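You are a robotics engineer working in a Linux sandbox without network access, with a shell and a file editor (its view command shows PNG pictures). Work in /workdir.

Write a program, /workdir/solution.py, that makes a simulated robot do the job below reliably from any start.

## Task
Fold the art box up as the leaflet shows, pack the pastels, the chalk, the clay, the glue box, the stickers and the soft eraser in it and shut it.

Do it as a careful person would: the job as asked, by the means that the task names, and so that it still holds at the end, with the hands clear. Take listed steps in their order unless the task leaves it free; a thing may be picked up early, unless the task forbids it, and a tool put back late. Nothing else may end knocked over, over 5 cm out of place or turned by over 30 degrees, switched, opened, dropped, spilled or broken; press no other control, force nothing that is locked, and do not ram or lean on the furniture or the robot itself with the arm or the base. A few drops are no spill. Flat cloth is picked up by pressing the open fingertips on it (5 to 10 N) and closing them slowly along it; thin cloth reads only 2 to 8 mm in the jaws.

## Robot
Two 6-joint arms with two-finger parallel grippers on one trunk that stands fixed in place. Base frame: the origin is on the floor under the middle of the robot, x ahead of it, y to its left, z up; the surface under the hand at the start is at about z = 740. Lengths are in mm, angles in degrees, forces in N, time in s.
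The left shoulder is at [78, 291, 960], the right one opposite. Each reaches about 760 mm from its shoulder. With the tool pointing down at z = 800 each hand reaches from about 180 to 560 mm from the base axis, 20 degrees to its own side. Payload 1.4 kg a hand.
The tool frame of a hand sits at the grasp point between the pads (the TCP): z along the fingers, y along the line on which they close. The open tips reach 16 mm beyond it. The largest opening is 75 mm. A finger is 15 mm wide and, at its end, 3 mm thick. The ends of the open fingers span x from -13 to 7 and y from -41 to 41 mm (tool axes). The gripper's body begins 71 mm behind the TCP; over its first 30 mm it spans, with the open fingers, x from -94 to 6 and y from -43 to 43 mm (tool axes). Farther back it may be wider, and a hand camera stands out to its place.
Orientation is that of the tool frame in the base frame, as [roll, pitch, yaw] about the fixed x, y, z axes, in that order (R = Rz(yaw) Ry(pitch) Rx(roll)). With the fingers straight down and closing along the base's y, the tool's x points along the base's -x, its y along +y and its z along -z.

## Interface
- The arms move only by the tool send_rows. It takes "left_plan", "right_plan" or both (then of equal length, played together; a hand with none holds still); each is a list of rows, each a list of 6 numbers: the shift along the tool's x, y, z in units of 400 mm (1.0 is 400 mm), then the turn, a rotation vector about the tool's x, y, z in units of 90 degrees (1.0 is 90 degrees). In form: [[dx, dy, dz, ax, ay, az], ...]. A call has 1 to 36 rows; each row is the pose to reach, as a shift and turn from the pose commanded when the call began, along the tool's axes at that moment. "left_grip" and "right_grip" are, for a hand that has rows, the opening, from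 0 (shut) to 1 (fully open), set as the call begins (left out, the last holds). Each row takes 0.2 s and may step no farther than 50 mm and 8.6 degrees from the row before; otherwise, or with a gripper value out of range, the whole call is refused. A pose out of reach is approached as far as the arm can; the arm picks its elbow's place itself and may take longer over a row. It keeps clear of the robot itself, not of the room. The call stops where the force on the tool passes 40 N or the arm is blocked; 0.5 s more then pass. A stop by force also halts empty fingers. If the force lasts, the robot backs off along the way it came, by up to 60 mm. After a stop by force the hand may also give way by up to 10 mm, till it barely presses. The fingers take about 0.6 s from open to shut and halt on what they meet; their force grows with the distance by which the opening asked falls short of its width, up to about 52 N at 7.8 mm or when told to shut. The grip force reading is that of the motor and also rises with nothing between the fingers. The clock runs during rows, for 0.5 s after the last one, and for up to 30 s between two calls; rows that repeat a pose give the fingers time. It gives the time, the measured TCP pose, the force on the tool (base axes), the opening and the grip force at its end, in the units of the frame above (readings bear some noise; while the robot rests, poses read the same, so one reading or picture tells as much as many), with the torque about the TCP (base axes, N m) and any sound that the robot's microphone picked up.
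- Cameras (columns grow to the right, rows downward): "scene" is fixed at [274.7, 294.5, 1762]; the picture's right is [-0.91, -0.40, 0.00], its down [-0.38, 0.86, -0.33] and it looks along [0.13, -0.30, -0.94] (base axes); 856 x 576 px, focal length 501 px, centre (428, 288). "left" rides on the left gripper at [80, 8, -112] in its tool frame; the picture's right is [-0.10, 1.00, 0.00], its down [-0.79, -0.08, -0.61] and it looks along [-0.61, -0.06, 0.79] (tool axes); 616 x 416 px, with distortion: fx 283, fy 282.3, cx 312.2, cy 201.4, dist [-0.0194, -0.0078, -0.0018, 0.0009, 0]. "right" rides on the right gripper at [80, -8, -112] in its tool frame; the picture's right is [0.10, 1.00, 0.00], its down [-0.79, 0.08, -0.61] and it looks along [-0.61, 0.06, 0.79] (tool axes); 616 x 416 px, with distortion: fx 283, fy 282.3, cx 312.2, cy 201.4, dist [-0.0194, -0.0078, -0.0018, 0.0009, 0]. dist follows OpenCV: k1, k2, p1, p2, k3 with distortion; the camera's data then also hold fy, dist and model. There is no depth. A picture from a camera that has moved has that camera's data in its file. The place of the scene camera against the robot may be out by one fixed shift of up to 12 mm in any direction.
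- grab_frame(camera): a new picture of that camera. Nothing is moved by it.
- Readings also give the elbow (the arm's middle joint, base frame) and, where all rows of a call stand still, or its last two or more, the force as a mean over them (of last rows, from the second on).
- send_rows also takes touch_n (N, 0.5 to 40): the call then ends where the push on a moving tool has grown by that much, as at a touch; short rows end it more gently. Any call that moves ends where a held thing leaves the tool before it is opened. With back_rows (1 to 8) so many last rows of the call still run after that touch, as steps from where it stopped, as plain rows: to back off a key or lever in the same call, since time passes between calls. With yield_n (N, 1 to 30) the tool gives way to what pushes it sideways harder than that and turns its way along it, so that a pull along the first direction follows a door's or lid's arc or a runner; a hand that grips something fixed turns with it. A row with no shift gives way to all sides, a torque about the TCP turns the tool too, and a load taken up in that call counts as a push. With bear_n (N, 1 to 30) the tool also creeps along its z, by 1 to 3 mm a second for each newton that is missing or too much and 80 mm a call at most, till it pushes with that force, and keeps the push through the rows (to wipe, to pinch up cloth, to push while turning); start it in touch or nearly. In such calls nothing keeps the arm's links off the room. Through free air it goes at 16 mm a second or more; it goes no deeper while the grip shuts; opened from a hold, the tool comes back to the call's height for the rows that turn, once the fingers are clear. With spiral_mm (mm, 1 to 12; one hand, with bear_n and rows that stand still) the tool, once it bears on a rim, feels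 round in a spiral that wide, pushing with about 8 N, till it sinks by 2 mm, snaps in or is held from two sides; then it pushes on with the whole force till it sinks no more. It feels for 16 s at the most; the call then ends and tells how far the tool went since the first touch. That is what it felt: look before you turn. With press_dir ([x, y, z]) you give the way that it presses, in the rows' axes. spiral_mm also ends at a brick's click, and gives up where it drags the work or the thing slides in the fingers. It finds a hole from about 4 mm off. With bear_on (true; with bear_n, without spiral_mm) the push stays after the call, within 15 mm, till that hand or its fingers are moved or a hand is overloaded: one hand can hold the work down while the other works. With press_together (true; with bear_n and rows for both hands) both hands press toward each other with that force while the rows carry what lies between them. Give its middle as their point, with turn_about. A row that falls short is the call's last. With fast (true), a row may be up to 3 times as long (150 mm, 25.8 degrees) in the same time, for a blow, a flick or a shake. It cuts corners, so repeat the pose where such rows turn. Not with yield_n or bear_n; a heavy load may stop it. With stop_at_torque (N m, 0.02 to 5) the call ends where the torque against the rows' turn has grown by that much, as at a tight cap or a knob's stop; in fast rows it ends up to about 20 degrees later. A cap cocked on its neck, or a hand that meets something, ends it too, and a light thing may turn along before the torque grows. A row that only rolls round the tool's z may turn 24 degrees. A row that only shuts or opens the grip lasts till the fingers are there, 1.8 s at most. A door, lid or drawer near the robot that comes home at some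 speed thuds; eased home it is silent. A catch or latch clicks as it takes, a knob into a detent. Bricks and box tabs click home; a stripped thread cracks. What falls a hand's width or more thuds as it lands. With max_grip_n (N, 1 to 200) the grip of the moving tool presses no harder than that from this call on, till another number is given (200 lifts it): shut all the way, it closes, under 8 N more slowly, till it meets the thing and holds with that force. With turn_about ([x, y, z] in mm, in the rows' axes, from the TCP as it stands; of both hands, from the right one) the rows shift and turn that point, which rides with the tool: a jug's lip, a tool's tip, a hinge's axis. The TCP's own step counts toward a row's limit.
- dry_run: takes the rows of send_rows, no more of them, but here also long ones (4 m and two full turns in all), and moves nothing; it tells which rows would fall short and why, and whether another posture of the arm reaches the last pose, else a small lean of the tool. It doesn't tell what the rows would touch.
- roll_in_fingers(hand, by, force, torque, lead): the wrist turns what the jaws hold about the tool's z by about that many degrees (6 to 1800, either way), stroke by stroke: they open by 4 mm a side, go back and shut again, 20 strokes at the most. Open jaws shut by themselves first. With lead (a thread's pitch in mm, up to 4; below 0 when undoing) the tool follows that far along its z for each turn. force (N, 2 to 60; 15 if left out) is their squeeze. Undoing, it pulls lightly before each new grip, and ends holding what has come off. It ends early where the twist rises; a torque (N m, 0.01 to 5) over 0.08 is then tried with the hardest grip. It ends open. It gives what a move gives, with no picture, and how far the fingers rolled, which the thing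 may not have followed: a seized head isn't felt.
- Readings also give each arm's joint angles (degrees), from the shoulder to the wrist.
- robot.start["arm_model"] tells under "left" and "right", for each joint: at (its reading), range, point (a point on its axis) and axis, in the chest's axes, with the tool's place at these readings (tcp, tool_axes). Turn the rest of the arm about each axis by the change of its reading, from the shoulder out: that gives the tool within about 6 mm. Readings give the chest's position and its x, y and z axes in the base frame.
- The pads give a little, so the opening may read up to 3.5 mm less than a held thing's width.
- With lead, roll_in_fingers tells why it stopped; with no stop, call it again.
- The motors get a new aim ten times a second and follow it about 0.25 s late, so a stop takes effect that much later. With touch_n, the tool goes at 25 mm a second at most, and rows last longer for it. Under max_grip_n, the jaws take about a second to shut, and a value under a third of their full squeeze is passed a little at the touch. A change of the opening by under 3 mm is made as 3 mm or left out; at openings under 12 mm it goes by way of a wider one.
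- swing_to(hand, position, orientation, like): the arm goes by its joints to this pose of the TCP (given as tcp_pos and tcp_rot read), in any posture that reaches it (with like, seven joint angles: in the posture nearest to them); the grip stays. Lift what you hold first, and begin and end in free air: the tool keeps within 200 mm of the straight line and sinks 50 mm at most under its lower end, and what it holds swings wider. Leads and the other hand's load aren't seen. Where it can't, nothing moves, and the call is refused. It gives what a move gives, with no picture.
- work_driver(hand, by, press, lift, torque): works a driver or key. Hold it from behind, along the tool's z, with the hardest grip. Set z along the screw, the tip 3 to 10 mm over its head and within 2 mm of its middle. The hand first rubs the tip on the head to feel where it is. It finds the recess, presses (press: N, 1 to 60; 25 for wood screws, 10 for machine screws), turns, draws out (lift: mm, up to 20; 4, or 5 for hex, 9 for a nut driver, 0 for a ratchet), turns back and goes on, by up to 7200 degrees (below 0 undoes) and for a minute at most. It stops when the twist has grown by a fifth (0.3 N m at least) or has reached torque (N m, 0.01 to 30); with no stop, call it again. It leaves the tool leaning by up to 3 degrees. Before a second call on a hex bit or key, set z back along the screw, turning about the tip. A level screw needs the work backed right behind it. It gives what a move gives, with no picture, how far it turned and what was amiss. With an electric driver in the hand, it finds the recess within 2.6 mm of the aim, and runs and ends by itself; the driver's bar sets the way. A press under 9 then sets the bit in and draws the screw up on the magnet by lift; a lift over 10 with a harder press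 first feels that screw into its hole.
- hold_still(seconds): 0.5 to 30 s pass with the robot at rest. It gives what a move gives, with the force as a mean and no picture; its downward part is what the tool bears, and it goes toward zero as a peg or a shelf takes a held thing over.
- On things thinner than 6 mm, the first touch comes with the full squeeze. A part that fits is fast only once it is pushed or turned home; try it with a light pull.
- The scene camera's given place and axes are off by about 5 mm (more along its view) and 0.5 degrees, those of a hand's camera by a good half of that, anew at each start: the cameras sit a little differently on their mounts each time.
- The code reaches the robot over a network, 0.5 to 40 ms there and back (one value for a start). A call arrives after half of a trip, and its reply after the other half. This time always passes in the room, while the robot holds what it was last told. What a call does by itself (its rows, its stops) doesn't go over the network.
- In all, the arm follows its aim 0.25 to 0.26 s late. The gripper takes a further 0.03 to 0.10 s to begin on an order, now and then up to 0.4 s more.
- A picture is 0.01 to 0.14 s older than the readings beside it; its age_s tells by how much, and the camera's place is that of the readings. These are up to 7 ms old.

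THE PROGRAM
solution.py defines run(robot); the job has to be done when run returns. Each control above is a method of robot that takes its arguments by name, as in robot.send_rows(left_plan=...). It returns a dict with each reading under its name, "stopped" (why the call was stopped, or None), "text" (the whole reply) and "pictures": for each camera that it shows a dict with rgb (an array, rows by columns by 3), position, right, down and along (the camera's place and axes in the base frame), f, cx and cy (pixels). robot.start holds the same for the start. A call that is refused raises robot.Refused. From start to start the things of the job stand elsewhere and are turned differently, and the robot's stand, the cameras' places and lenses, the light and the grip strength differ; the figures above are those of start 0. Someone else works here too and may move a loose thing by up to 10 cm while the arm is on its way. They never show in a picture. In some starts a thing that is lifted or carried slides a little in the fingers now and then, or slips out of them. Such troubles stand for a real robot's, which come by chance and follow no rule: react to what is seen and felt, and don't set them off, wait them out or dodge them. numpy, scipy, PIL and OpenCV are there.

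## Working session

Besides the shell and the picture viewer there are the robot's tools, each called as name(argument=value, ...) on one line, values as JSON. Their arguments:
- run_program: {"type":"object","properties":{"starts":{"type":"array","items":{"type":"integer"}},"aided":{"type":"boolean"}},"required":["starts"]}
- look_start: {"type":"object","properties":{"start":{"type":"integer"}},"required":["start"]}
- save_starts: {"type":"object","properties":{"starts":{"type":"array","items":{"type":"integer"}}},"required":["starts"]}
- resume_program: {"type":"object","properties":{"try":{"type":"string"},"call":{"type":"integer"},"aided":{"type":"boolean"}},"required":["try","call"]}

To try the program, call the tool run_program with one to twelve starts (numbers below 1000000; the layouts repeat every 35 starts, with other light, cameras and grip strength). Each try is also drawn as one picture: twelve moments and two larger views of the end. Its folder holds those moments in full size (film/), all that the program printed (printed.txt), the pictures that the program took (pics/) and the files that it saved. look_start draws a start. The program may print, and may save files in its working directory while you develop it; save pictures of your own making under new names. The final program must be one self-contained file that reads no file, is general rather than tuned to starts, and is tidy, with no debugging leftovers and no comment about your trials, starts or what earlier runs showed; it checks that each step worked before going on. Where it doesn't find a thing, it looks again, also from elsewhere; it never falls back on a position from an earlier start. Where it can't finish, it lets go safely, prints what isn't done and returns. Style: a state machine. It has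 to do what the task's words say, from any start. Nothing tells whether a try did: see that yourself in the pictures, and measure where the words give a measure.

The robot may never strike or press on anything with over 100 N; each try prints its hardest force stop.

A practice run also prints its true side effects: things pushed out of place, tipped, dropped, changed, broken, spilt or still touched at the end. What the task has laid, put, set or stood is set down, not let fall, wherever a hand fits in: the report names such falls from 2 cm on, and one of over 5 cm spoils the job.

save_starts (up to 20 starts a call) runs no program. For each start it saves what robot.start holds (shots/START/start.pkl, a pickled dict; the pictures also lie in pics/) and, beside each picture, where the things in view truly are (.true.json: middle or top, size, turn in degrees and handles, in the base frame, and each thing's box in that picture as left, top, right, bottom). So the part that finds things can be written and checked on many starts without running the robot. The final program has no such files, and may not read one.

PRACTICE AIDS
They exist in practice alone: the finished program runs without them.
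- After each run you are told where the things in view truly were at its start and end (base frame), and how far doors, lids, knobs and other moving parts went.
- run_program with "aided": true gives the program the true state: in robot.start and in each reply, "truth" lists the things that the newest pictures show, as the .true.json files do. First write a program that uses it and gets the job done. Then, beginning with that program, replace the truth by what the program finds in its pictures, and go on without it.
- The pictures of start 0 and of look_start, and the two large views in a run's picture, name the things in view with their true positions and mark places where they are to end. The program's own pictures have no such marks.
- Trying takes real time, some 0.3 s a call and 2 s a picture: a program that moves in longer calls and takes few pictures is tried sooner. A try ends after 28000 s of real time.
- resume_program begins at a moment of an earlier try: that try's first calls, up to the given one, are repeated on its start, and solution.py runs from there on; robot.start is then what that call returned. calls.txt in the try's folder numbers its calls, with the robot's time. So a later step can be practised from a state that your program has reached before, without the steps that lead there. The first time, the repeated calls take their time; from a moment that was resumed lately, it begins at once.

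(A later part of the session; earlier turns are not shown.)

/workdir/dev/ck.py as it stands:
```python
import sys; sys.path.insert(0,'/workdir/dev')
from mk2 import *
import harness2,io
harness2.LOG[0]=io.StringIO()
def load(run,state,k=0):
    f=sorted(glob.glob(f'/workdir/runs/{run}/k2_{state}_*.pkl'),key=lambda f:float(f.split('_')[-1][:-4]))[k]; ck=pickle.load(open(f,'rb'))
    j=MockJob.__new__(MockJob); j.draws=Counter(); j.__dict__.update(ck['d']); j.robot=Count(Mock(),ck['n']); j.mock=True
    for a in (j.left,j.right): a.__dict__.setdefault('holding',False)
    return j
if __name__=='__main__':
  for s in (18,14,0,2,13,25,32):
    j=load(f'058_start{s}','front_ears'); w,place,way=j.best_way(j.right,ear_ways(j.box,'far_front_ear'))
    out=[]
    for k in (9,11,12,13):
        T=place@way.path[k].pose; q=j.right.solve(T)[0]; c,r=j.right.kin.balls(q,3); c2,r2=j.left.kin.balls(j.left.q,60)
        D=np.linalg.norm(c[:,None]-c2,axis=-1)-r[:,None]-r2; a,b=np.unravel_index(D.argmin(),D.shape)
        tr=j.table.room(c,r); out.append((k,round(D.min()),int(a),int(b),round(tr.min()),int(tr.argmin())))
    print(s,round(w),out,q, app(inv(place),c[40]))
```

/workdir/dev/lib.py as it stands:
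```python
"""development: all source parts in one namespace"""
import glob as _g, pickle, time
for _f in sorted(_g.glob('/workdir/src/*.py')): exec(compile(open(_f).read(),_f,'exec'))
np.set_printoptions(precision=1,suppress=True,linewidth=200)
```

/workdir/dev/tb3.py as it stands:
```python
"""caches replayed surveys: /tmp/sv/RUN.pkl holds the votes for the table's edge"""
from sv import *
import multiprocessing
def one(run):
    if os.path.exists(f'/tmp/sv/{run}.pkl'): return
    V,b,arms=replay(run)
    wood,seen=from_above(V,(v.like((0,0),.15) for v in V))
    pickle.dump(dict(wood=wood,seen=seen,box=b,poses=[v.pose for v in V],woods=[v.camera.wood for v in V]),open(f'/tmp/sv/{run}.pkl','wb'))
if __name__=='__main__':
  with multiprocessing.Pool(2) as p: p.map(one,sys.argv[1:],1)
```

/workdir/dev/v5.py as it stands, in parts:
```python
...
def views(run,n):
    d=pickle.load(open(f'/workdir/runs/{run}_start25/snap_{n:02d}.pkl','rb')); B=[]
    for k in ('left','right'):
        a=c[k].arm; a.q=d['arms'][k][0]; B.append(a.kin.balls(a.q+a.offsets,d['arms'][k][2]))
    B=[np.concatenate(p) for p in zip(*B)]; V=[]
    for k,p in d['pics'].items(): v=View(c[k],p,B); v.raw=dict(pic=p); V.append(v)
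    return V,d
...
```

```bash
cd /workdir; cat src/e_where.py; sed -n 1,122p dev/harness2.py
```

```text
# ---------------------------------------------------------------- finding things on the table

CELL = 4
GRID = np.stack(np.meshgrid(np.arange(-20, 900, CELL), np.arange(-820, 820, CELL), indexing='ij'), -1).astype(float)
Thing = namedtuple('Thing', 'size hue')
THINGS = {
    'pastels': Thing((92, 54, 17), (0.08, 0.8)),
    'glue box': Thing((72, 40, 20), (-0.85, 0.29)),
    'stickers': Thing((50, 50, 20), (-0.03, -0.74)),
    'chalk': Thing((85, 36, 21), (-0.62, 0.7)),
    'clay': Thing((75, 30, 18), (0.36, -0.36)),
    'soft eraser': Thing((60, 26, 16), (0.3, 0.45)),
}


def from_above(views, images, height=0):
    """For each cell of the table: the images' mean value there, and how many of the views see it."""
    total = seen = 0
    for view, image in zip(views, images):
        points = np.dstack([GRID, np.full(GRID.shape[:2], TABLE + height)])
        pixels, steep = view.project(points), np.clip(-4 * unit(points - view.pose[:3, 3])[..., 2] - 0.6, 0, 1)
        total, seen = total + steep * sample(image * view.free, pixels), seen + steep * sample(view.free, pixels)
    return (total / (seen + 0.3)).astype(np.float32), seen


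def footprint(box, margin=0):
    """The cells that lie under the box or within margin of it."""
    cells = np.zeros(GRID.shape[:2], np.uint8)
    for name in NAMES:
        corners = (box.corners(name)[:, :2] - GRID[0, 0]) / CELL
        cv2.fillConvexPoly(cells, np.round(corners[:, ::-1]).astype(np.int32), 1)
    return ndimage.distance_transform_edt(1 - cells) * CELL <= margin


def blank_guesses(views):
    """The places that look like card of the flat blank's shape amid wood, the likeliest first."""
    middle, half, boxes = np.array(GRID.shape[:2]) // 2, 100, []
    shape = Box(on_table(*GRID[tuple(middle)], 0))
    inner, outer = (footprint(shape, margin)[tuple(slice(k - half, k + half + 1) for k in middle)] for margin in (0, 30))
    kernel = (inner / inner.sum() - (outer ^ inner) / (outer ^ inner).sum()).astype(np.float32)
    for names in (['scene'], ['left'], ['right'], ['scene', 'left', 'right']):
        some = [view for view in views if view.camera.name in names]
        evidence, guesses = from_above(some, [view.blank for view in some])[0], []
        for yaw in range(-180, 180, 4):
            turned = cv2.warpAffine(kernel, cv2.getRotationMatrix2D((half, half), yaw, 1), kernel.shape)
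            score = cv2.filter2D(evidence, -1, turned, borderType=cv2.BORDER_CONSTANT) * (GRID[..., 0] < 650)
            guesses.append((score.max(), *GRID.reshape(-1, 2)[score.argmax()], yaw))
        best = max(guesses)
        reverse = max(guess for guess in guesses if abs(wrap(guess[3] - best[3])) > 120)
        boxes += [Box(on_table(*guess[1:])) for guess in (best, reverse)]
    return sorted(boxes, key=lambda box: -sum(max(swivel(box, view, 10)[1], 0) for view in views))


def find_blank(views):
    """The flat blank, with the cameras calibrated on it; None if the pictures do not bear out any guess."""
    for box in blank_guesses(views)[:4]:
        for view in views:
            view.camera.mount = np.zeros(6)
            if view.camera.arm:
                view.camera.arm.kin = Kinematics(view.camera.arm.side, 0 * ARM_DOUBT)
        for doubt in (10, 6, 3):
            box, sighted = calibrate(box, views, doubt)
        if len(sighted) > 0.6 * len(views):
            return box
    return None


class Table:
    """The table's front edge, the walls round the table and what stands on it."""
    LEAN = 0.3  # how far the leaflet leans back for each mm of its height

    def __init__(self, views, blank, things):
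        wood, seen = from_above([view.only(1) for view in views], (view.like((0, 0), 0.15) for view in views))
        known = footprint(blank, 12)
        for block in things:
            known |= block.room(np.dstack([GRID, np.full(known.shape, block.pose[2, 3])]), 0) < 25
        votes = np.where(known, 0, (wood - 0.45) * np.minimum(seen, 1))
        self.pose = self.front_edge(votes, blank)
        x, y = np.moveaxis(app(inv(self.pose), np.dstack([GRID, 0 * seen]))[..., :2], -1, 0)
        bare = ndimage.binary_opening((wood * seen > 0.6) | (wood > 0.5) | known, np.ones((3, 3))) & (x > 0)
        parts = ndimage.label(bare)[0]
        bare = parts == np.bincount(parts[parts > 0]).argmax()
        self.walls = []
        for across, normal in ((x, (1, 0, 0)), (y, (0, 1, 0)), (-y, (0, -1, 0))):
            end = np.percentile(across[bare], 99.9)
            beyond = (across > end + 10) & (across < end + 40) & (x > 0) & (seen > 0.5)
            if beyond.sum() > 100:
                self.walls.append((self.pose[:3, :3] @ normal, end + self.pose[:3, 3] @ self.pose[:3, :3] @ normal))
        clutter = ndimage.binary_opening(~bare & (x > 60) & (seen > 0.5), np.ones((17, 17)))
        self.clearance = CELL * np.float32(ndimage.distance_transform_edt(~clutter) - ndimage.distance_transform_edt(clutter))

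    @staticmethod
    def front_edge(votes, blank):
        """The frame, with x into the table, on the line with the most wood behind it and the least before it."""
        near, best = np.linalg.norm(GRID - blank.floor[:2, 3], axis=-1) < 600, (-np.inf, None)
        for yaw in np.arange(-70, 70, 0.5):
            ahead = np.array([cos(yaw), sin(yaw)])
            depths = np.arange(100, max(blank.floor[:2, 3] @ ahead, 200), 2)
            score = np.correlate(np.histogram(GRID[near] @ ahead, depths, weights=votes[near])[0], np.repeat([-1, 1], 20), 'same')
            if score.max() > best[0]:
                best = score.max(), pose([*depths[score.argmax()] * ahead, TABLE], Rz(yaw))
        return best[1]

    def depth(self, points):
        """How far behind the front edge each point lies."""
        return (points[..., :2] - self.pose[:2, 3]) @ self.pose[:2, 0]

    def top(self):
        """The cells between the front edge and the walls."""
        return np.all([self.depth(GRID) > 10] + [GRID @ normal[:2] < end + 15 for normal, end in self.walls], 0)

    def crop(self, views, box):
        """The same views without what lies before the table's edge, but for the box."""
        blocks = Block(self.pose @ pose([1003, 0, 0]), (2000, 4000, 1)), Block(up(box.floor, 25), (203, 173, 50))
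        return [view.only(np.maximum(*map(view.meets, blocks))) for view in views]

    def room(self, centres, radii):
        cells = np.clip(np.round((centres[..., :2] - GRID[0, 0]) / CELL).astype(int), 0, np.array(GRID.shape[:2]) - 1)
        room = self.clearance[cells[..., 0], cells[..., 1]] + self.LEAN * np.clip(centres[..., 2] - radii - TABLE, 0, 100)
        for normal, end in self.walls:
            room = np.minimum(room, end - centres @ normal)
        return room - radii


COMPASS = np.stack([cos(np.arange(0, 360, 15)), sin(np.arange(0, 360, 15))])


def coloured(view, name):
    """1 for the pixels that have a thing's own colour, full or washed out."""
    hue = np.float32(THINGS[name].hue)
    reach = min(0.55 * np.linalg.norm(hue), 0.55 * np.linalg.norm(hue - CARD_HUE) + 0.05, 0.4)
    return ((view.like(hue, reach) + view.like(0.65 * hue, 0.45 * reach)) * view.free > 0).astype(np.uint8)


def in_sight(view, point, box, blocks):
    """1 for the pixels in which neither the robot, the box nor one of the blocks hides what lies round a point."""
    eye, hidden = view.pose[:3, 3], np.zeros(view.free.shape, np.uint8)
    shapes = [box.corners(name) for name in NAMES if app(inv(box[name]), [eye, point])[:, 2].prod() < 0]
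    for block in blocks:
        local = app(inv(block.pose), [eye, point]) / block.size
        if not ((local.min(0) > 0.5) | (local.max(0) < -0.5)).any():
            shapes.append(block.corners())
    for corners in shapes:
        if app(inv(view.pose), corners)[:, 2].min() > 20:
            cv2.fillConvexPoly(hidden, cv2.convexHull(view.project(corners).astype(np.int32)), 1)
    return view.free * (1 - hidden)


Patch = namedtuple('Patch', 'view rim scale')  # the scale is in pixels per mm


def patch_round(view, mask, point, length):
    """What has a thing's colour round a point; None if that is too little."""
    scale = view.focal[0] / np.linalg.norm(point - view.pose[:3, 3])
    size = int(6 * scale) // 2 * 2 + 3
    patches = cv2.morphologyEx(cv2.morphologyEx(mask, cv2.MORPH_CLOSE, np.ones((size, size))), cv2.MORPH_OPEN, np.ones((3, 3)))
    _, labels, stats, middles = cv2.connectedComponentsWithStats(patches)
    areas = stats[:, 4] / scale ** 2
    near = (np.linalg.norm(middles - view.project(point), axis=1) < (length / 2 + 20) * scale) & (areas > 60) & (areas < 9000)
    if areas[near].sum() < 400:
        return None
    return Patch(view, np.vstack(cv2.findContours(near[labels].astype(np.uint8), cv2.RETR_EXTERNAL, cv2.CHAIN_APPROX_NONE)[0])[:, 0], scale)


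def fit_thing(size, patches, point, box, blocks):
    """How badly a thing of this size at the height of a point fits the patches, and the thing as it fits best."""
    shapes, best = [], (np.inf, None)
    for view, rim, scale in patches:
        sight = cv2.erode(in_sight(view, point + [0, 0, size[2] / 2], box, blocks), np.ones((int(2 * scale) * 2 + 7,) * 2))
        reaches = rim @ COMPASS
        whole = reaches[sight[rim[:, 1], rim[:, 0]] < 0.5].max(0, initial=-np.inf) < reaches.max(0) - 8 * scale
        if whole.sum() > 6:
            shapes.append((view, reaches.max(0), whole, scale))
    if max((whole.sum() for _, _, whole, _ in shapes), default=0) < 14:
        return best

    def lying(x, size):
        return Block(pose([*x[:2], point[2] + size[2] / 2], Rz(x[2])), size)

    def misses(x, size):
        corners = lying(x, size).corners()
        gaps = [((view.project(corners) @ COMPASS).max(0) - reach, whole, scale) for view, reach, whole, scale in shapes]
        return np.concatenate([np.where(whole, gap, np.minimum(gap, 0)) / (0.5 + scale) for gap, whole, scale in gaps])

    middle = optimize.least_squares(lambda x: misses([*x, 0], (size[1],) * 2 + size[2:]), point[:2], loss='soft_l1', max_nfev=8).x
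    for order, doubt in (((0, 1, 2), 1), ((0, 2, 1), 2), ((1, 2, 0), 2)):
        faces = tuple(size[k] for k in order)
        yaw = min(range(0, 180, 15), key=lambda yaw: np.abs(misses([*middle, yaw], faces)).sum())
        fit = optimize.least_squares(misses, [*middle, yaw], loss='cauchy', f_scale=2, args=(faces,), max_nfev=25)
        miss = doubt * np.minimum(np.abs(fit.fun), 6).sum() / sum(whole.sum() for _, _, whole, _ in shapes)
        if miss < best[0]:
            best = miss, lying(fit.x, faces)
    return best


def lies_flat(block, blocks):
    """Whether a thing lies by itself on the table or the box's floor, or else on one of the blocks."""
    if block.bottom() < TABLE + 4:
        return all(other.room(block.outline(), 0).min() > -6 for other in blocks)
    return any(abs(other.top() - block.bottom()) < 1 and other.room(block.pose[:3, 3] - [0, 0, block.size[2] / 2], 0) < 4 for other in blocks)


def has_left(name, block, views):
    """Whether none of some pictures shows a thing's colour where it lay."""
    points = block.outline()[None] + [0, 0, block.size[2] / 2]
    return all(sample(coloured(view, name), view.project(points)).mean() < 0.1 for view in views)


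def cells_near(block, reach):
    return np.linalg.norm(GRID - block.pose[:2, 3], axis=-1) < reach


def find_thing(name, views, box, blocks=(), where=True, height=10):
    """A thing in one of the cells where, at about that height, amid the box and blocks; None if not seen clearly."""
    size, masks = THINGS[name].size, [coloured(view, name) for view in views]
    share = from_above(views, masks, height)[0]
    score = (cv2.GaussianBlur(share, (0, 0), 12 / CELL) - cv2.GaussianBlur(share, (0, 0), 45 / CELL)
             - 3 * cv2.dilate(np.maximum(cv2.blur(share, (30, 30)) - 0.45, 0), np.ones((41, 41)))) * where
    peaks = sorted(np.argwhere((score > 0.12) & (score == cv2.dilate(score, np.ones((21, 21))))).tolist(), key=lambda k: -score[tuple(k)])
    best = 3.2, None
    for point in (np.r_[GRID[tuple(k)], TABLE + height] for k in peaks[:4]):
        patches = list(filter(None, (patch_round(view, mask, point, size[0]) for view, mask in zip(views, masks))))
        levels = [TABLE + CARD * (outside(box.corners('floor')[:, :2], point) < 0)]
        levels += [block.top() for block in blocks if block.room(point, 0) < size[0]]
        for level in levels + [TABLE + 12, TABLE + 30, TABLE + 50]:
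            if level in levels or best[0] > 1.5:
                miss, block = fit_thing(size, patches, np.r_[point[:2], level], box, blocks)
                miss = miss if block and lies_flat(block, blocks) else 1.3 * miss + 0.5
                best = min(best, (miss, block), key=lambda fit: fit[0])
    return best[1]
"""development only: truth-based look, checkpoints, snapshots"""
from lib import *
import re,glob,os,json,traceback
CAL25={'left':[0.24,0.26,0.29,-0.64,1.06,-2.56],'right':[0.29,-0.18,0.8,-1.46,0.75,2.89]}
LOG=[None]
def log(*a):
    if LOG[0] is None: LOG[0]=open('log.txt','w')
    print(*a,file=LOG[0],flush=True)
NAME={'art box':'floor','art box left side':'near','art box right side':'far','art box left front ear':'near_front_ear','art box right front ear':'far_front_ear',
'art box left back ear':'near_back_ear','art box right back ear':'far_back_ear','art box front wall':'front','art box wall top':'top','art box inner wall':'inner','art box back wall':'back',
'art box lid':'lid','art box lid flap':'flap','art box left lid wing':'near_wing','art box right lid wing':'far_wing'}
SHORT={n:''.join(w[0] for w in n.split('_')) if '_' in n else n for n in PANELS}
class Count:
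    def __init__(s,r,n): s.r=r; s.n=n; s.last=n; s.start=r.start; s.Refused=r.Refused
    def __getattr__(s,k):
        f=getattr(s.r,k)
        def g(**a):
            o=f(**a); s.n+=1
            if k!='grab_frame': s.last=s.n
            return o
        return g
def floor_from(T,prev):
    b=T.get('art box')
    if not b: return prev
    B=on_table(*b['centre'][:2],b['yaw']); P=[((0,0),b['centre'][:2])]
    if b['tilt']>2: return None
    for n,t in T.items():
        k=NAME.get(n)
        if k in('near','far','front','back'): P.append((PANELS[k].hinge,t['pivot'][:2]))
        if k=='lid' and 'art box back wall' in T: P.append(((0,86.6+53.1*cos(T['art box back wall']['now'])),t['pivot'][:2]))
        if k=='flap' and 'art box back wall' in T and 'art box lid' in T:
            a=T['art box back wall']['now']; P.append(((0,86.6+53.1*cos(a)+163.1*cos(a+T['art box lid']['now'])),t['pivot'][:2]))
    if len(P)<3: return B
    a=np.array([complex(*p[0]) for p in P]); c=np.array([complex(*p[1]) for p in P]); z=np.sum((c-c.mean())*np.conj(a-a.mean())); z/=abs(z); o=c.mean()-z*a.mean()
    return on_table(o.real,o.imag,np.degrees(np.angle(z)))
def mirror_truth(T,m):
    if m==1 or not T: return T or []
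    out=[]
    for t in T:
        t=dict(t); t['name']=t['name'].replace('left','@').replace('right','left').replace('@','right')
        for k in ('centre','pivot'):
            if k in t: t[k]=[t[k][0],-t[k][1],t[k][2]]
        if 'yaw' in t: t['yaw']=wrap(180-t['yaw'])
        out.append(t)
    return out
class Dev:
    log=staticmethod(log); mock=False
    def note(s,r):
        super().note(r); s.t=r['time_s']
        extra=[l for l in r.get('text','').split('\n') if l and not re.match(r'(left|right)_[a-z_ ]+: |chest|time_s|head pan|stops so far|(left|right) joints allow',l)]
        if extra: log('   >>',extra)
        return r
    def go(s,paths,openings=(),**k):
        for a,p in paths.items():
            m=s.margin(a,[x.pose for x in steps(p)],dict(openings).get(a,a.opening),skip=PANELS).min()
            if m<3-6*(a.load is not None): log('  CLOSE',a.side,round(m),app(inv(s.box.floor)@steps(p)[-1].pose,TIP))
        return super().go(paths,openings,**k)
    def play(s,commands,*a,**k):
        super().play(commands,*a,**k)
        for arm in commands:
            g=gap(arm.command,arm.reported)
            if not s.mock and g[0]>15 and not s.touching(arm): log('  OFF',arm.side,g,'call',s.robot.n,arm.q,arm.plain.inverse(arm.command)[0])
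    def touching(s,arm): return gap(arm.goal,arm.pose)[0]<12
    def route(s,a,*k):
        r=super().route(a,*k)
        if r[1]<0: log('  route',a.side,round(r[1]))
        if a.load is not None:
            P=a.kin.forward(r[0])[:,:3,3]; d=s.table.depth(P); log('CARRY depth',round(d[0]),round(d.min()),round(d[-1]),'top',round(P[:,2].max()-TABLE))
        return r
    def snap(s,tag,views=None,note=''):
        if s.mock: return
        views=views or [s.see(c) for c in (s.scene,s.left.camera,s.right.camera)]
        seen={t['name']:t for v in views for t in v.raw['truth']}; ims=[]
        for v in views:
            im=np.ascontiguousarray(v.raw['pic']['rgb'][:,:,::-1]); px=visible_edges(s.box,v).pixels if note else np.zeros((0,2))
            if not v.camera.arm:
                p=app(s.box.floor,[0,50,30]); u=v.project(p); k=v.focal[0]/np.linalg.norm(p-v.pose[:3,3])*1.0
                im=cv2.warpAffine(im,np.array([[1/k,0,308-u[0]/k],[0,1/k,208-u[1]/k]]),(616,416),flags=cv2.INTER_CUBIC); px=(px-u)/k+[308,208]
            for p in px: cv2.circle(im,tuple((p*16).astype(int)),14,(0,0,255),-1,cv2.LINE_AA,4)
            ims.append(im)
        im=np.hstack(ims); cv2.putText(im,f'{s.n} {tag}',(5,25),0,.8,(0,0,255),2); cv2.imwrite(f'snap_{s.n:02d}.png',im)
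        ang={NAME[n]:t['now'] for n,t in seen.items() if 'now' in t and n in NAME}; b=seen.get('art box'); Bt=floor_from(seen,None)
        if note: pickle.dump(dict(raw=[v.raw for v in views],before=s.before,box=s.box,cal={c.name:(c.mount,c.wood,c.arm and c.arm.kin.errors) for c in (s.scene,s.left.camera,s.right.camera)}),open(f'snap_{s.n:02d}.pkl','wb'))
        e='' if Bt is None else untwist(inv(s.shift@Bt)@s.box.floor)[[0,1,5]]
        log('SNAP',s.n,tag,note,s.box.floor[:2,3].round(),round(yaw_of(s.box.floor)),'err',e,'tilt',b and b['tilt'],' '.join(f"{SHORT[n]}={v:.0f}"+(f"/{ang[n]:.0f}" if n in ang and abs(ang[n]-v)>2.5 else '' if n in ang else '?') for n,v in s.box.angles.items() if n in tag.split() or abs(ang.get(n,v)-v)>2.5)); s.n+=1
    def look(s,*a,**k):
        if s.mock: return
        s.before=(s.box,a,k); super().look(*a,**k); s.snap(' '.join(k) or 'look',s.views,f'{borne_out(s.box,s.views):.2f}')
    def inspect(s,arm,*a,**k):
        if s.mock: return s.face_panels(arm,k)
        return super().inspect(arm,*a,**k)
    def hover(s,arm,T,o):
        if s.mock: s.see=lambda c:None
        return super().hover(arm,T,o)
    def notice_moves(s,views): return False if s.mock else super().notice_moves(views)
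    def find_again(s,name,views=(),looks=0):
        if s.mock: return looks and s.face_thing(min((s.left,s.right),key=lambda a:gap(a.pose,s.blocks[name].pose)[0]),name)
        super().find_again(name,views,looks)
    def found(s,name,views,b):
        t={t['name']:t for v in views for t in v.raw['truth']}.get(name)
        pickle.dump(dict(raw=[v.raw for v in views],poses=[v.pose for v in views],wood=[v.camera.wood for v in views],name=name,box=s.box,blocks=s.things(name),before=s.blocks.get(name),shift=s.shift),open(f'thing_{s.robot.n:03d}.pkl','wb'))
        if t and b: log('  found',name,b.pose[:3,3],'err',b.pose[:3,3]-app(s.shift,t['centre']),round(wrap(yaw_of(b.pose)-t['yaw'],90 if name=='stickers' else 180)),b.size,'tilt',t.get('tilt'),'views',len(views))
    def rep(s,tag,a,off=TIP):
        T=a.pose; B=s.box.floor; log(f'  {tag}: {a.side[0]} tip',app(inv(B)@T,off),'err',B[:3,:3].T@(app(T,off)-app(a.goal,off)),np.degrees(B[:3,:3].T@logr(T[:3,:3]@a.goal[:3,:3].T)),'F',B[:3,:3].T@a.force,'w',a.opening)
    def see(s,cam):
        balls=[a.kin.balls(a.q,a.opening) for a in (s.left,s.right)]; balls=[np.concatenate(p) for p in zip(*balls)]
        g=s.robot.grab_frame(camera=cam.name); p=g['pictures'][cam.name]; p=p if s.mirror==1 else reflected(p); v=View(cam,p,balls)
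        v.raw=dict(cam=cam.arm.side if cam.arm else 'scene',pic=p,balls=balls,q=v.q,truth=mirror_truth(g.get('truth'),s.mirror),mirror=s.mirror,arms={a.side:(a.q,a.reported,a.command,a.opening) for a in (s.left,s.right)}); return v
    def recover(s):
        if s.mock: raise RuntimeError('recover')
        return super().recover()
    def record(s,views): pickle.dump([v.raw for v in views],open('views.pkl','wb'))
    def survey(s):
        r=super().survey()
        if r!='survey':
            import shots; n=int(os.getcwd().split('start')[-1]); T={t['name']:t for t in mirror_truth(list(shots.truth(n%35).values()),s.mirror)}; b=T['art box']; s.shift=s.box.floor@inv(floor_from(T,None))
            log('blank',s.box.floor[:2,3],round(yaw_of(s.box.floor),1),'err',s.box.floor[:2,3]-b['centre'][:2],round(wrap(yaw_of(s.box.floor)-b['yaw']),1),'offsets',s.left.kin.errors,s.right.kin.errors)
            log('things',[(k[:4],(*(s.blocks[k].pose[:2,3]-T[k]['centre'][:2]).round().astype(int).tolist(),round(wrap(yaw_of(s.blocks[k].pose)-T[k]['yaw'],90 if k=='stickers' else 180)),s.blocks[k].size[2]) if k in s.blocks and k in T else k in s.blocks) for k in THINGS])
            log('table',s.table.pose[:2,3],round(yaw_of(s.table.pose),1),s.table.walls)
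        return r
class DevJob(Dev,Job): pass
View.__getstate__=lambda v:{k:x for k,x in v.__dict__.items() if k not in('blue','hue','card','blank','raw')}
```

```bash
cd /workdir; cat src/d_view.py; cat dev/rv.py; ls dev | tr '\n' ' '; ls runs/*/views.pkl | wc -l; grep -H "^things" runs/*/log.txt | grep "False\|True\|[0-9][0-9][0-9]," | cut -c1-220
```

```text
# ---------------------------------------------------------------- pictures

# A hue is (log red / green, log blue / green). All but the wood's own are taken relative to the table's wood.
WOOD_HUE, CARD_HUE = np.array([0.21, -0.34]), np.array([-0.2, 0.29])


def twist(v):
    """The motion of a small shift and a turn in degrees."""
    return pose(v[:3], rotv(np.radians(v[3:])))


def untwist(T):
    return np.r_[T[:3, 3], np.degrees(logr(T[:3, :3]))]


def sample(image, pixels):
    """An image's values at a grid of places between its pixels."""
    return cv2.remap(image, pixels.astype(np.float32), None, cv2.INTER_LINEAR, borderMode=cv2.BORDER_CONSTANT)


def reflected(picture):
    """A picture and its camera's data as they would be in the mirrored room."""
    flip, rgb = np.array([1, -1, 1]), picture['rgb'][:, ::-1]
    return {**picture, 'rgb': rgb, 'cx': rgb.shape[1] - 1 - picture['cx'], 'position': picture['position'] * flip,
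            'along': picture['along'] * flip, 'right': -picture['right'] * flip,
            'dist': picture.get('dist', np.zeros(5)) * [1, 1, 1, -1, 1]}


class Camera:
    """A camera, what its given place is off by, and the hue that wood has in its pictures."""

    def __init__(self, name, arm=None):
        self.name, self.arm, self.mount, self.wood = name, arm, np.zeros(6), None
        self.seat = self.latest = None  # its pose in the tool frame, and its latest view
        self.wobble = np.repeat([1.5, 0.35] if arm else [0.7, 0.05], 3)  # how far off a single picture may be


class View:
    """A picture, the pose that it was taken from, and which of its pixels are not hidden by the robot."""

    def __init__(self, camera, picture, balls):
        self.camera, self.q = camera, camera.arm and camera.arm.q
        self.given = pose(picture['position'], aim(picture['along'], picture['right']))
        self.focal = np.array([picture['f'], picture.get('fy', picture['f'])])
        self.centre, self.distortion = np.array([picture['cx'], picture['cy']]), picture.get('dist', np.zeros(5))
        self.pose = self.expected()
        if camera.arm:
            camera.seat = inv(camera.arm.kin.forward(self.q)) @ self.pose
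        camera.latest = self
        rgb = np.ascontiguousarray(picture['rgb'], np.float32)
        self.blue = cv2.GaussianBlur(rgb[..., 2], (0, 0), 0.7)
        red, light, blue = cv2.split(np.log(cv2.GaussianBlur(rgb, (0, 0), 1) + 4))
        hue = cv2.merge([red - light, blue - light])
        self.free = self.clear_of(*balls, light)
        if camera.wood is None:
            camera.wood = self.wood_hue(hue)
        self.hue = (hue - camera.wood).astype(np.float16)
        self.card, wood = self.like(CARD_HUE, 0.3), self.like((0, 0), 0.15)
        light -= np.median(np.r_[light[::4, ::4][wood[::4, ::4] > 0.9], 4.8])
        self.blank = (self.card * np.clip(light / 0.15 + 1, 0, 1) - wood).astype(np.float16)  # 1 on lit card, -1 on wood

    def expected(self, mount=None, kin=None):
        """The camera's pose by the calibration."""
        arm, T = self.camera.arm, self.given @ twist(self.camera.mount if mount is None else mount)
        return T if arm is None else (kin or arm.kin).forward(self.q) @ inv(arm.plain.forward(self.q)) @ T

    def wood_hue(self, hue):
        """The hue, near the usual one, that much of the table ahead has, with the card's hue beside it."""
        pixels = self.project(np.stack(np.meshgrid(range(350, 700, 8), range(-400, 400, 8), [TABLE]), -1)[:, :, 0])
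        hues = sample(hue, pixels)[sample(self.free, pixels) > 0.9]

        def near(middle, radius):
            return hues[np.linalg.norm(hues - middle, axis=1) < radius]

        wood = max(WOOD_HUE + list(itertools.product(np.arange(-0.2, 0.21, 0.02), repeat=2)),
                   key=lambda wood: len(near(wood, 0.04)) ** 0.5 + 0.7 * len(near(wood + CARD_HUE, 0.05)) ** 0.5)
        return np.median(np.vstack([near(wood, 0.06), wood]), 0)

    def like(self, hue, reach):
        """For each pixel 1 if it has this hue, falling to 0 at reach from it."""
        return np.clip(1.5 - 1.5 * cv2.magnitude(*cv2.split(self.hue - np.float32(hue))) / reach, 0, 1)

    def project(self, points):
        """The pixels of points; far outside the picture for what is behind the camera."""
        x, y, z = np.moveaxis(app(inv(self.pose), points), -1, 0)
        x, y = np.where(z > 20, x / np.maximum(z, 20), 9), y / np.maximum(z, 20)
        k1, k2, p1, p2, k3 = self.distortion
        r = np.minimum(x * x + y * y, 3)
        gain = 1 + r * (k1 + r * (k2 + r * k3))
        bent = x * gain + 2 * p1 * x * y + p2 * (r + 2 * x * x), y * gain + p1 * (r + 2 * y * y) + 2 * p2 * x * y
        return np.stack(bent, -1) * self.focal + self.centre

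    def meets(self, block):
        """1 for the pixels whose rays meet a block."""
        height, width = self.blue.shape
        flat = (np.stack(np.meshgrid(np.arange(1.5, width, 4), np.arange(1.5, height, 4)), -1) - self.centre) / self.focal
        r, T = (flat ** 2).sum(-1), inv(block.pose) @ self.pose
        rays = np.dstack([flat, 1 + r * (self.distortion[0] + r * self.distortion[1])]) @ T[:3, :3].T
        ends = np.array([(side * np.asarray(block.size) / 2 - T[:3, 3]) / rays for side in (-1, 1)])
        return cv2.resize(np.float32(ends.max(0).min(-1) > np.maximum(ends.min(0).max(-1), 0)), (width, height))

    def only(self, pixels):
        """The same view with only these pixels, less those that the trunk hides."""
        view = copy.copy(self)
        view.free = self.free * (pixels - self.meets(Block(TRUNK.pose, np.add(TRUNK.size, 8))) > 0.5)
        return view

    def clear_of(self, centres, radii, light):
        """1 for the pixels that show neither these balls, nor the dark parts next to them, nor the trunk."""
        hidden = np.zeros(self.blue.shape, np.uint8)
        hulls = self.project(centres[:, None] + np.where(radii > 30, 1.3 * radii, radii)[:, None, None] * SPHERE)
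        for hull in hulls[app(inv(self.pose), centres)[:, 2] - radii > 20]:
            cv2.fillConvexPoly(hidden, cv2.convexHull(hull.astype(np.int32)), 1)
        if self.camera.arm:
            dark = light < np.median(light[hidden > 0]) + 0.45
            hidden |= cv2.morphologyEx(cv2.dilate(hidden, np.ones((61, 61))) & dark, cv2.MORPH_OPEN, np.ones((5, 5)))
        slab = self.project(TRUNK.corners())
        if np.abs(slab).max() < 2000:
            cv2.fillConvexPoly(hidden, cv2.convexHull(slab.astype(np.int32)), 1)
        hidden = cv2.morphologyEx(hidden, cv2.MORPH_CLOSE, np.ones((13, 13)))
        return cv2.erode(1 - hidden, np.ones((7, 7)), borderValue=0).astype(np.float32)

    def steps_across(self, pixels, normals, radius, outline=False):
        """How strong an edge of card there is at each whole pixel within radius along each normal.

        With outline, only edges count that have something else than card beyond them.
        """
        line = pixels[:, None] + np.arange(-radius - 4, radius + 5)[:, None] * normals[:, None]
        along = normals[:, None, ::-1] * [1.5, -1.5]
        blue = (sample(self.blue, line - along) + sample(self.blue, line) + sample(self.blue, line + along)) / 3
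        card, free = sample(self.card, line), sample(self.free, line)
        drop = (blue[:, 2:-4] - blue[:, 4:-2]) / (np.maximum(blue[:, :-6], blue[:, 6:]) + 10)
        if outline:
            drop = np.maximum(drop, 0) * np.clip(1.3 - card[:, 6:], 0, 1)
        return np.maximum(drop, -0.7 * drop) * card[:, :-6] * free[:, :-6] * free[:, 6:]


SPHERE = unit([p for p in itertools.product((-1, 0, 1), repeat=3) if any(p)])
import os
"""views rebuilt from a snap"""
from harness2 import *
def views_of(f):
    d=pickle.load(open(f,'rb')); out=[]; cams={}
    for r in d['raw']:
        m=r['mirror']; side=r['cam']; arm=None
        if side!='scene':
            arm=Arm(side,m); arm.q,arm.reported,arm.command,arm.opening=r['arms'][side]
        cam=arm.camera if arm else Camera('scene'); cam.mount,cam.wood,err=d['cal'][cam.name]
        if arm: arm.kin=Kinematics(side,err)
        v=View(cam,r['pic'],r['balls']); v.raw=r; out.append(v)
    return d,out
def snaps(pattern,state):
    for run in sorted(glob.glob(f'/workdir/runs/{pattern}')):
        cur=None
        for l in (open(run+'/log.txt') if os.path.exists(run+'/log.txt') else []):
            if l.startswith('=='): cur=l.split()[1]
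            if l.startswith('SNAP') and cur==state and os.path.exists(f:=f'{run}/snap_{int(l.split()[1]):02d}.pkl'): yield run.split('/')[-1],f
__pycache__ all.py base.py brief.py build.py c1.py cast.py ck.py coll.py core.py e1.py e10.py e11.py e12.py e13.py e14.py e15.py e16.py e17.py e18.py e19.py e2.py e20.py e21.py e22.py e3.py e4.py e5.py e6.py e7.py e8.py e9.py ed.py fake.py g.sh geo.py harness.py harness2.py job.py l.sh lib.py log.txt map.py mk.py mk2.py mock.py mont.py mot.py ov.py p1.py p_.py plan.py q1.py q10.py q11.py q12.py q13.py q14.py q15.py q16.py q17.py q18.py q19.py q2.py q20.py q21.py q22.py q23.py q24.py q3.py q30.py q31.py q32.py q33.py q34.py q35.py q36.py q37.py q4.py q40.py q41.py q42.py q43.py q5.py q6.py q7.py q8.py q9.py rec.py rv.py save.sh shots.py show.py sv.py t.sh t1.py t10.py t11.py t12.py t13.py t14.py t15.py t16.py t2.py t3.py t4.py t5.py t6.py t7.py t8.py t9.py tb.py tb2.py tb3.py th.py top.py top2.py treg.py usex.sh v1.py v10.py v11.py v12.py v13.py v14.py v2.py v3.py v4.py v5.py v6.py v7.py v8.py v9.py ver.py wrapl.py x.py 116
runs/041_start2/log.txt:things [('past', (-3, 1, -1, 17)), ('glue', (-3, 2, -1, 20)), ('stic', (-2, 0, 0, 20)), ('chal', (-3, 2, -3, 21)), ('clay', False), ('soft', (-2, 1, 3, 16))]
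runs/043_start2/log.txt:things [('past', (0, 1, -1, 17)), ('glue', (1, 1, -1, 20)), ('stic', (1, 0, 0, 20)), ('chal', (1, 1, 1, 21)), ('clay', False), ('soft', (0, 0, 1, 16))]
runs/063_start4/log.txt:things [('past', (3, 0, 1, 17)), ('glue', (5, 6, -11, 20)), ('stic', (0, 3, 0, 20)), ('chal', (3, 1, 1, 21)), ('clay', (-326, 229, -61, 18)), ('soft', (-1, 1, -4, 16))]
runs/063_start7/log.txt:things [('past', (3, 2, -1, 17)), ('glue', (2, -3, -4, 20)), ('stic', (359, 1082, 17, 20)), ('chal', (4, 0, 4, 21)), ('clay', (2, 0, 2, 18)), ('soft', (2, 0, -1, 16))]
runs/069_start4/log.txt:things [('past', (3, 0, 1, 17)), ('glue', (6, 6, -11, 20)), ('stic', (0, 3, 0, 20)), ('chal', (2, 1, 1, 21)), ('clay', False), ('soft', (-1, 1, -5, 16))]
runs/069_start7/log.txt:things [('past', (3, 1, -1, 17)), ('glue', (1, -2, -5, 20)), ('stic', False), ('chal', (3, 0, 3, 21)), ('clay', (2, 0, 1, 18)), ('soft', (1, 1, -2, 16))]
runs/081_start2323/log.txt:things [('past', (292, 99, 6, 17)), ('glue', (352, 41, 2, 20)), ('stic', (-4, -5, 0, 20)), ('chal', (310, 91, 5, 21)), ('clay', (-2, -3, 1, 18)), ('soft', (-4, -4, 4, 16))]
runs/105_start3504/log.txt:things [('past', (2, 1, 2, 17)), ('glue', (806, 866, -56, 72)), ('stic', (0, 3, 0, 20)), ('chal', (2, 2, 0, 21)), ('clay', False), ('soft', (-1, 1, -2, 16))]
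```

```bash
cd /workdir; python3 - <<'EOF'
import pickle,numpy as np,cv2,sys
sys.path.insert(0,'dev')
R=pickle.load(open('runs/105_start3504/views.pkl','rb'))
print(len(R),[r['cam'][0] for r in R])
ims=[cv2.resize(np.ascontiguousarray(r['pic']['rgb'][:,:,::-1]),(308,208),interpolation=cv2.INTER_AREA) for r in R]
for k,i in enumerate(ims): cv2.putText(i,str(k)+R[k]['cam'][0],(4,16),0,.6,(0,0,255),2)
ims+=[ims[0]*0]*(-len(ims)%6)
cv2.imwrite('/tmp/m.png',np.vstack([np.hstack(ims[k:k+6]) for k in range(0,len(ims),6)]))
EOF
```

```text
40 ['l', 'r', 's', 'l', 'r', 'l', 'r', 's', 'l', 'r', 's', 'l', 'r', 's', 'r', 'r', 'r', 'r', 'r', 'l', 'l', 'l', 'l', 'l', 'l', 'r', 's', 'l', 'r', 's', 'l', 'r', 's', 'l', 'r', 's', 'r', 'r', 'r', 'r']
```

View /tmp/m.png

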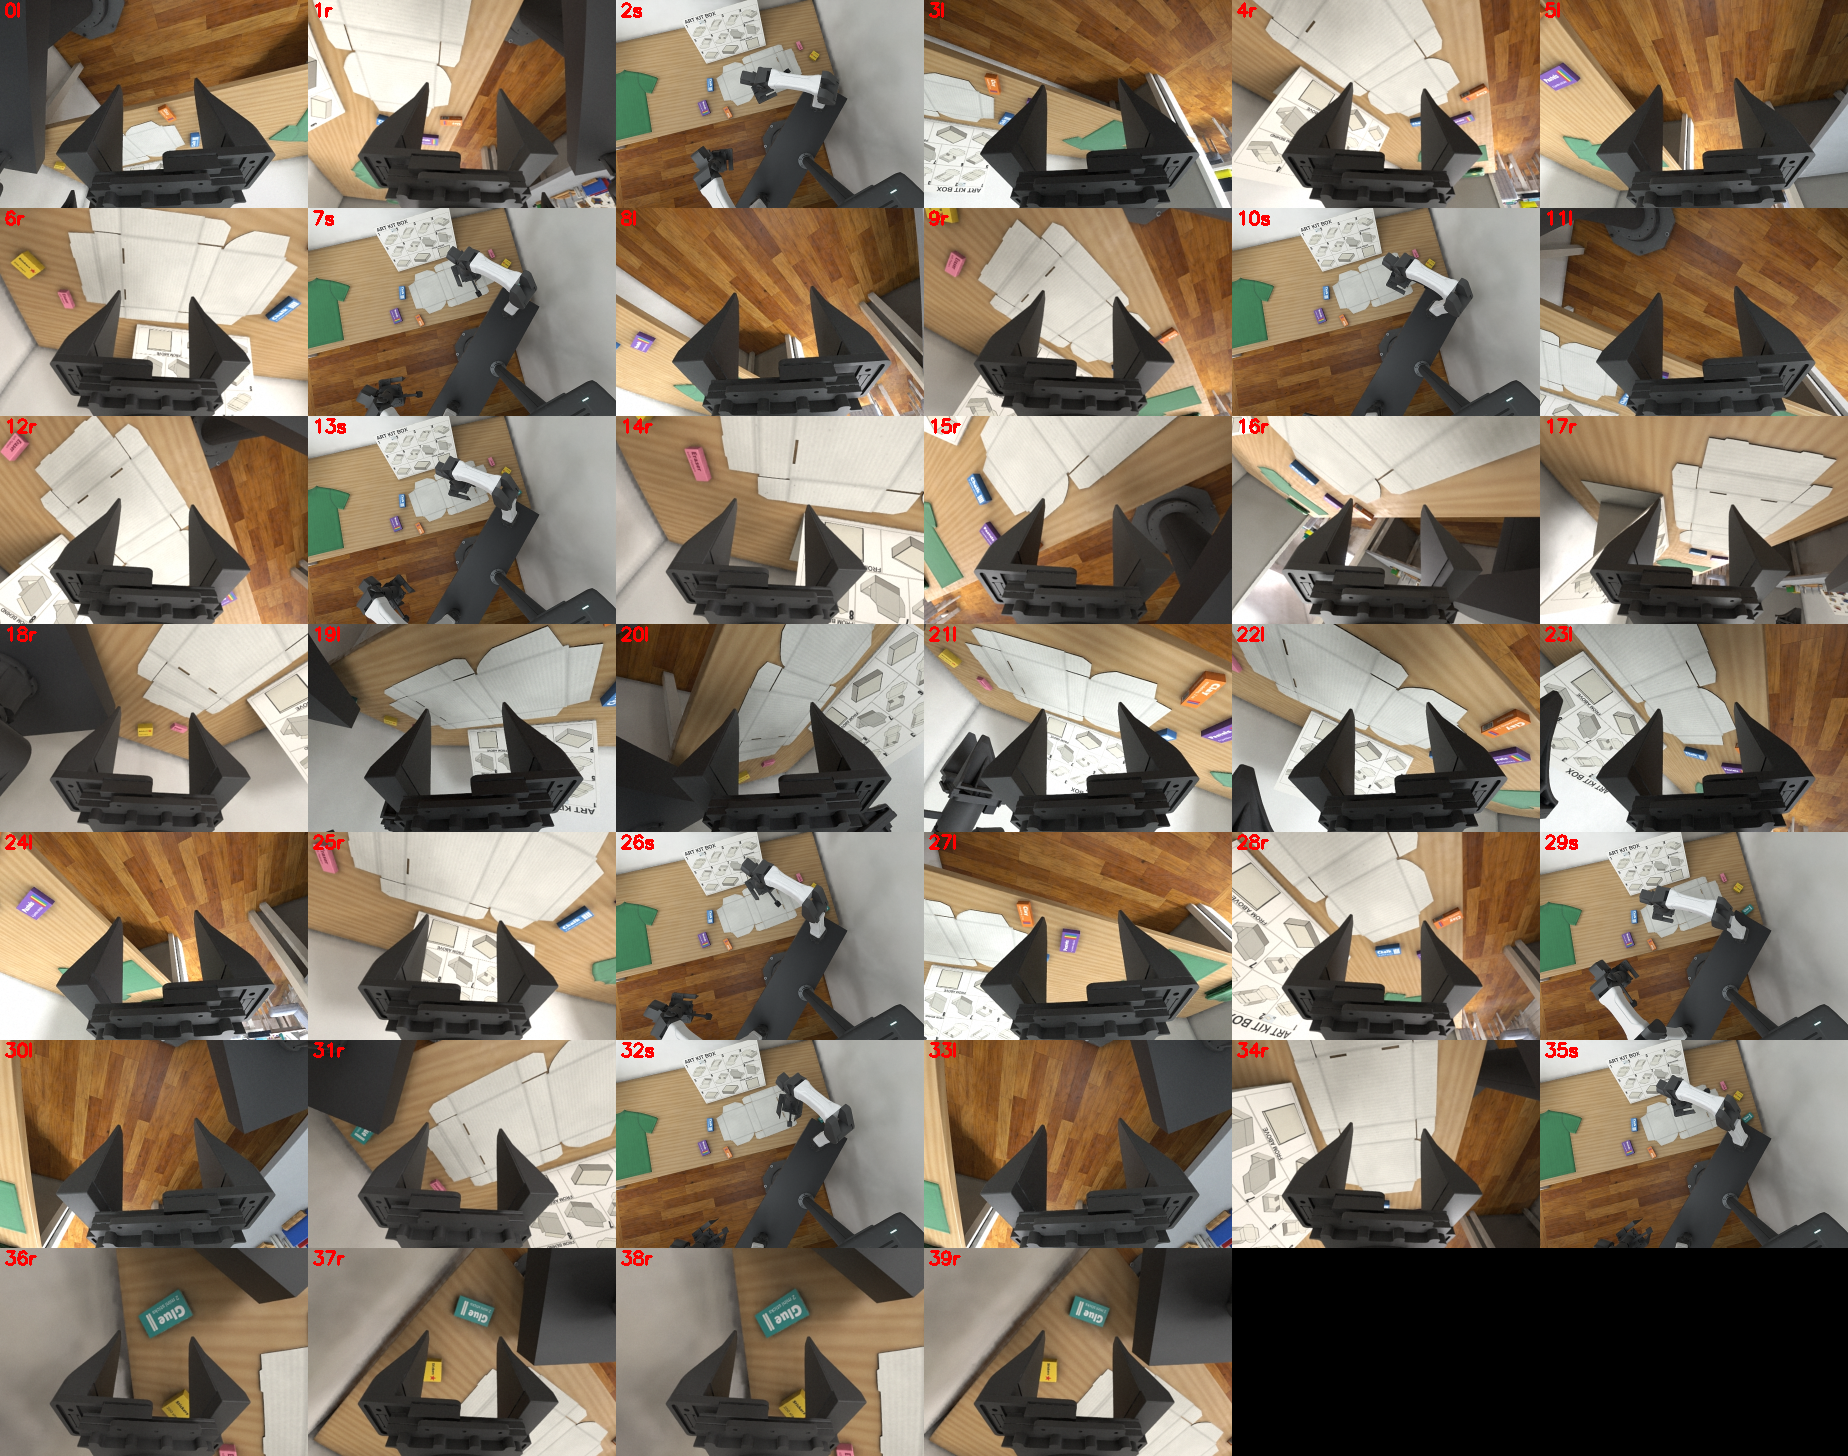

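```bash
cd /workdir/dev; ls -t *.py | head -30 | tr '\n' ' '; echo; cat sv.py treg.py tb3.py | head -150; ls ../runs/*/thing_*.pkl | wc -l; df -h /workdir | tail -1
```

```text
harness2.py x.py rv.py q43.py p_.py q42.py q41.py mont.py e22.py e21.py q40.py ver.py all.py e20.py mk2.py e19.py e18.py e17.py q37.py e16.py e15.py q36.py e14.py q35.py q34.py q33.py q32.py e13.py build.py wrapl.py 
"""sv.py RUN: replays the survey's pictures"""
from ck import *
def replay(run):
    raw=pickle.load(open(f'/workdir/runs/{run}/views.pkl','rb'))
    arms={s:Arm(s,raw[0]['mirror']) for s in ('left','right')}; cams={'scene':Camera('scene'),**{s:a.camera for s,a in arms.items()}}; V=[]
    for r in raw:
        if r['cam']!='scene': arms[r['cam']].q=r['q']
        V.append(View(cams[r['cam']],r['pic'],r['balls'])); V[-1].raw=r
    b=find_blank(V[:14]); b=calibrate(b,V,2)[0]
    return V,b,arms
def sheet(V,extra=None,cols=4,out='/tmp/a.png'):
    ims=[]
    for k,v in enumerate(V):
        im=np.ascontiguousarray(v.raw['pic']['rgb'][:,:,::-1]); im[v.free<.5]//=2
        if extra: extra(v,im)
        im=cv2.resize(im,(462,312),interpolation=cv2.INTER_AREA); cv2.putText(im,str(k),(5,20),0,.7,(0,0,255),2); ims.append(im)
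    while len(ims)%cols: ims.append(ims[0]*0)
    cv2.imwrite(out,np.vstack([np.hstack(ims[i:i+cols]) for i in range(0,len(ims),cols)]))
"""treg.py [RUN/thing_N ...]: the thing finder on saved searches"""
from th import *
def truth_blocks(T,but):
    out=[]
    for n,t in T.items():
        if n in THINGS and n!=but:
            out.append(Block(pose(t['centre'],Rz(t['yaw'])),THINGS[n].size))
    return out
def one(f):
    d,V=views(f); T={t['name']:t for v in V for t in v.raw['truth']}; name=d['name']; t=T.get(name)
    if t is None: return f,name,'not in truth',None
    if 'box' in d: box,blocks,sh=d['box'],d['blocks'],d['shift']
    else:
        fl=floor_from(T,None)
        if fl is None: return f,name,'no box',None
        box=Box(fl,{NAME[n]:x['now'] for n,x in T.items() if 'now' in x and n in NAME}); blocks=truth_blocks(T,name); sh=np.eye(4)
    c=np.array(t['centre']); t0=time.process_time()
    near=np.linalg.norm(GRID-c[:2],axis=-1)<160
    b=find_thing(name,V,box,blocks,near,c[2]-TABLE)
    if b is None: return f,name,len(V),'NONE',c
    e=b.pose[:3,3]-app(sh,c); a=wrap(yaw_of(b.pose)-t['yaw'],90 if name=='stickers' else 180)
    bad=np.linalg.norm(e[:2])>8 or abs(a)>6 or abs(e[2])>4 or b.size!=THINGS[name].size
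    return f,name,len(V),'BAD' if bad else 'ok',e,round(a),b.size,t.get('tilt'),lies_flat(b,blocks),round(time.process_time()-t0,1)
if __name__=='__main__':
    fs=sys.argv[1:] or sorted(f[14:-4] for f in glob.glob('/workdir/runs/*/thing_*.pkl'))
    E=[];ts=[]
    with multiprocessing.Pool(2) as p:
        for r in p.imap(one,fs):
            if r[3]=='ok': E.append([*r[4],r[5]]); ts.append(r[-1])
            if r[3]!='ok' or len(fs)<20 or not r[-2]: print(*r,flush=True)
    print(len(E),'of',len(fs),'ok; mean',np.mean(E,0),'sd',np.std(E,0),'cpu',np.mean(ts),max(ts))
"""caches replayed surveys: /tmp/sv/RUN.pkl holds the votes for the table's edge"""
from sv import *
def one(run):
    if os.path.exists(f'/tmp/sv/{run}.pkl'): return
    V,b,arms=replay(run)
    wood,seen=from_above(V,(v.like((0,0),.15) for v in V))
    pickle.dump(dict(wood=wood,seen=seen,box=b,poses=[v.pose for v in V],woods=[v.camera.wood for v in V]),open(f'/tmp/sv/{run}.pkl','wb'))
if __name__=='__main__':
  with multiprocessing.Pool(2) as p: p.map(one,sys.argv[1:],1)
1747
/dev/vda        252G   48G   34G  59% /
```

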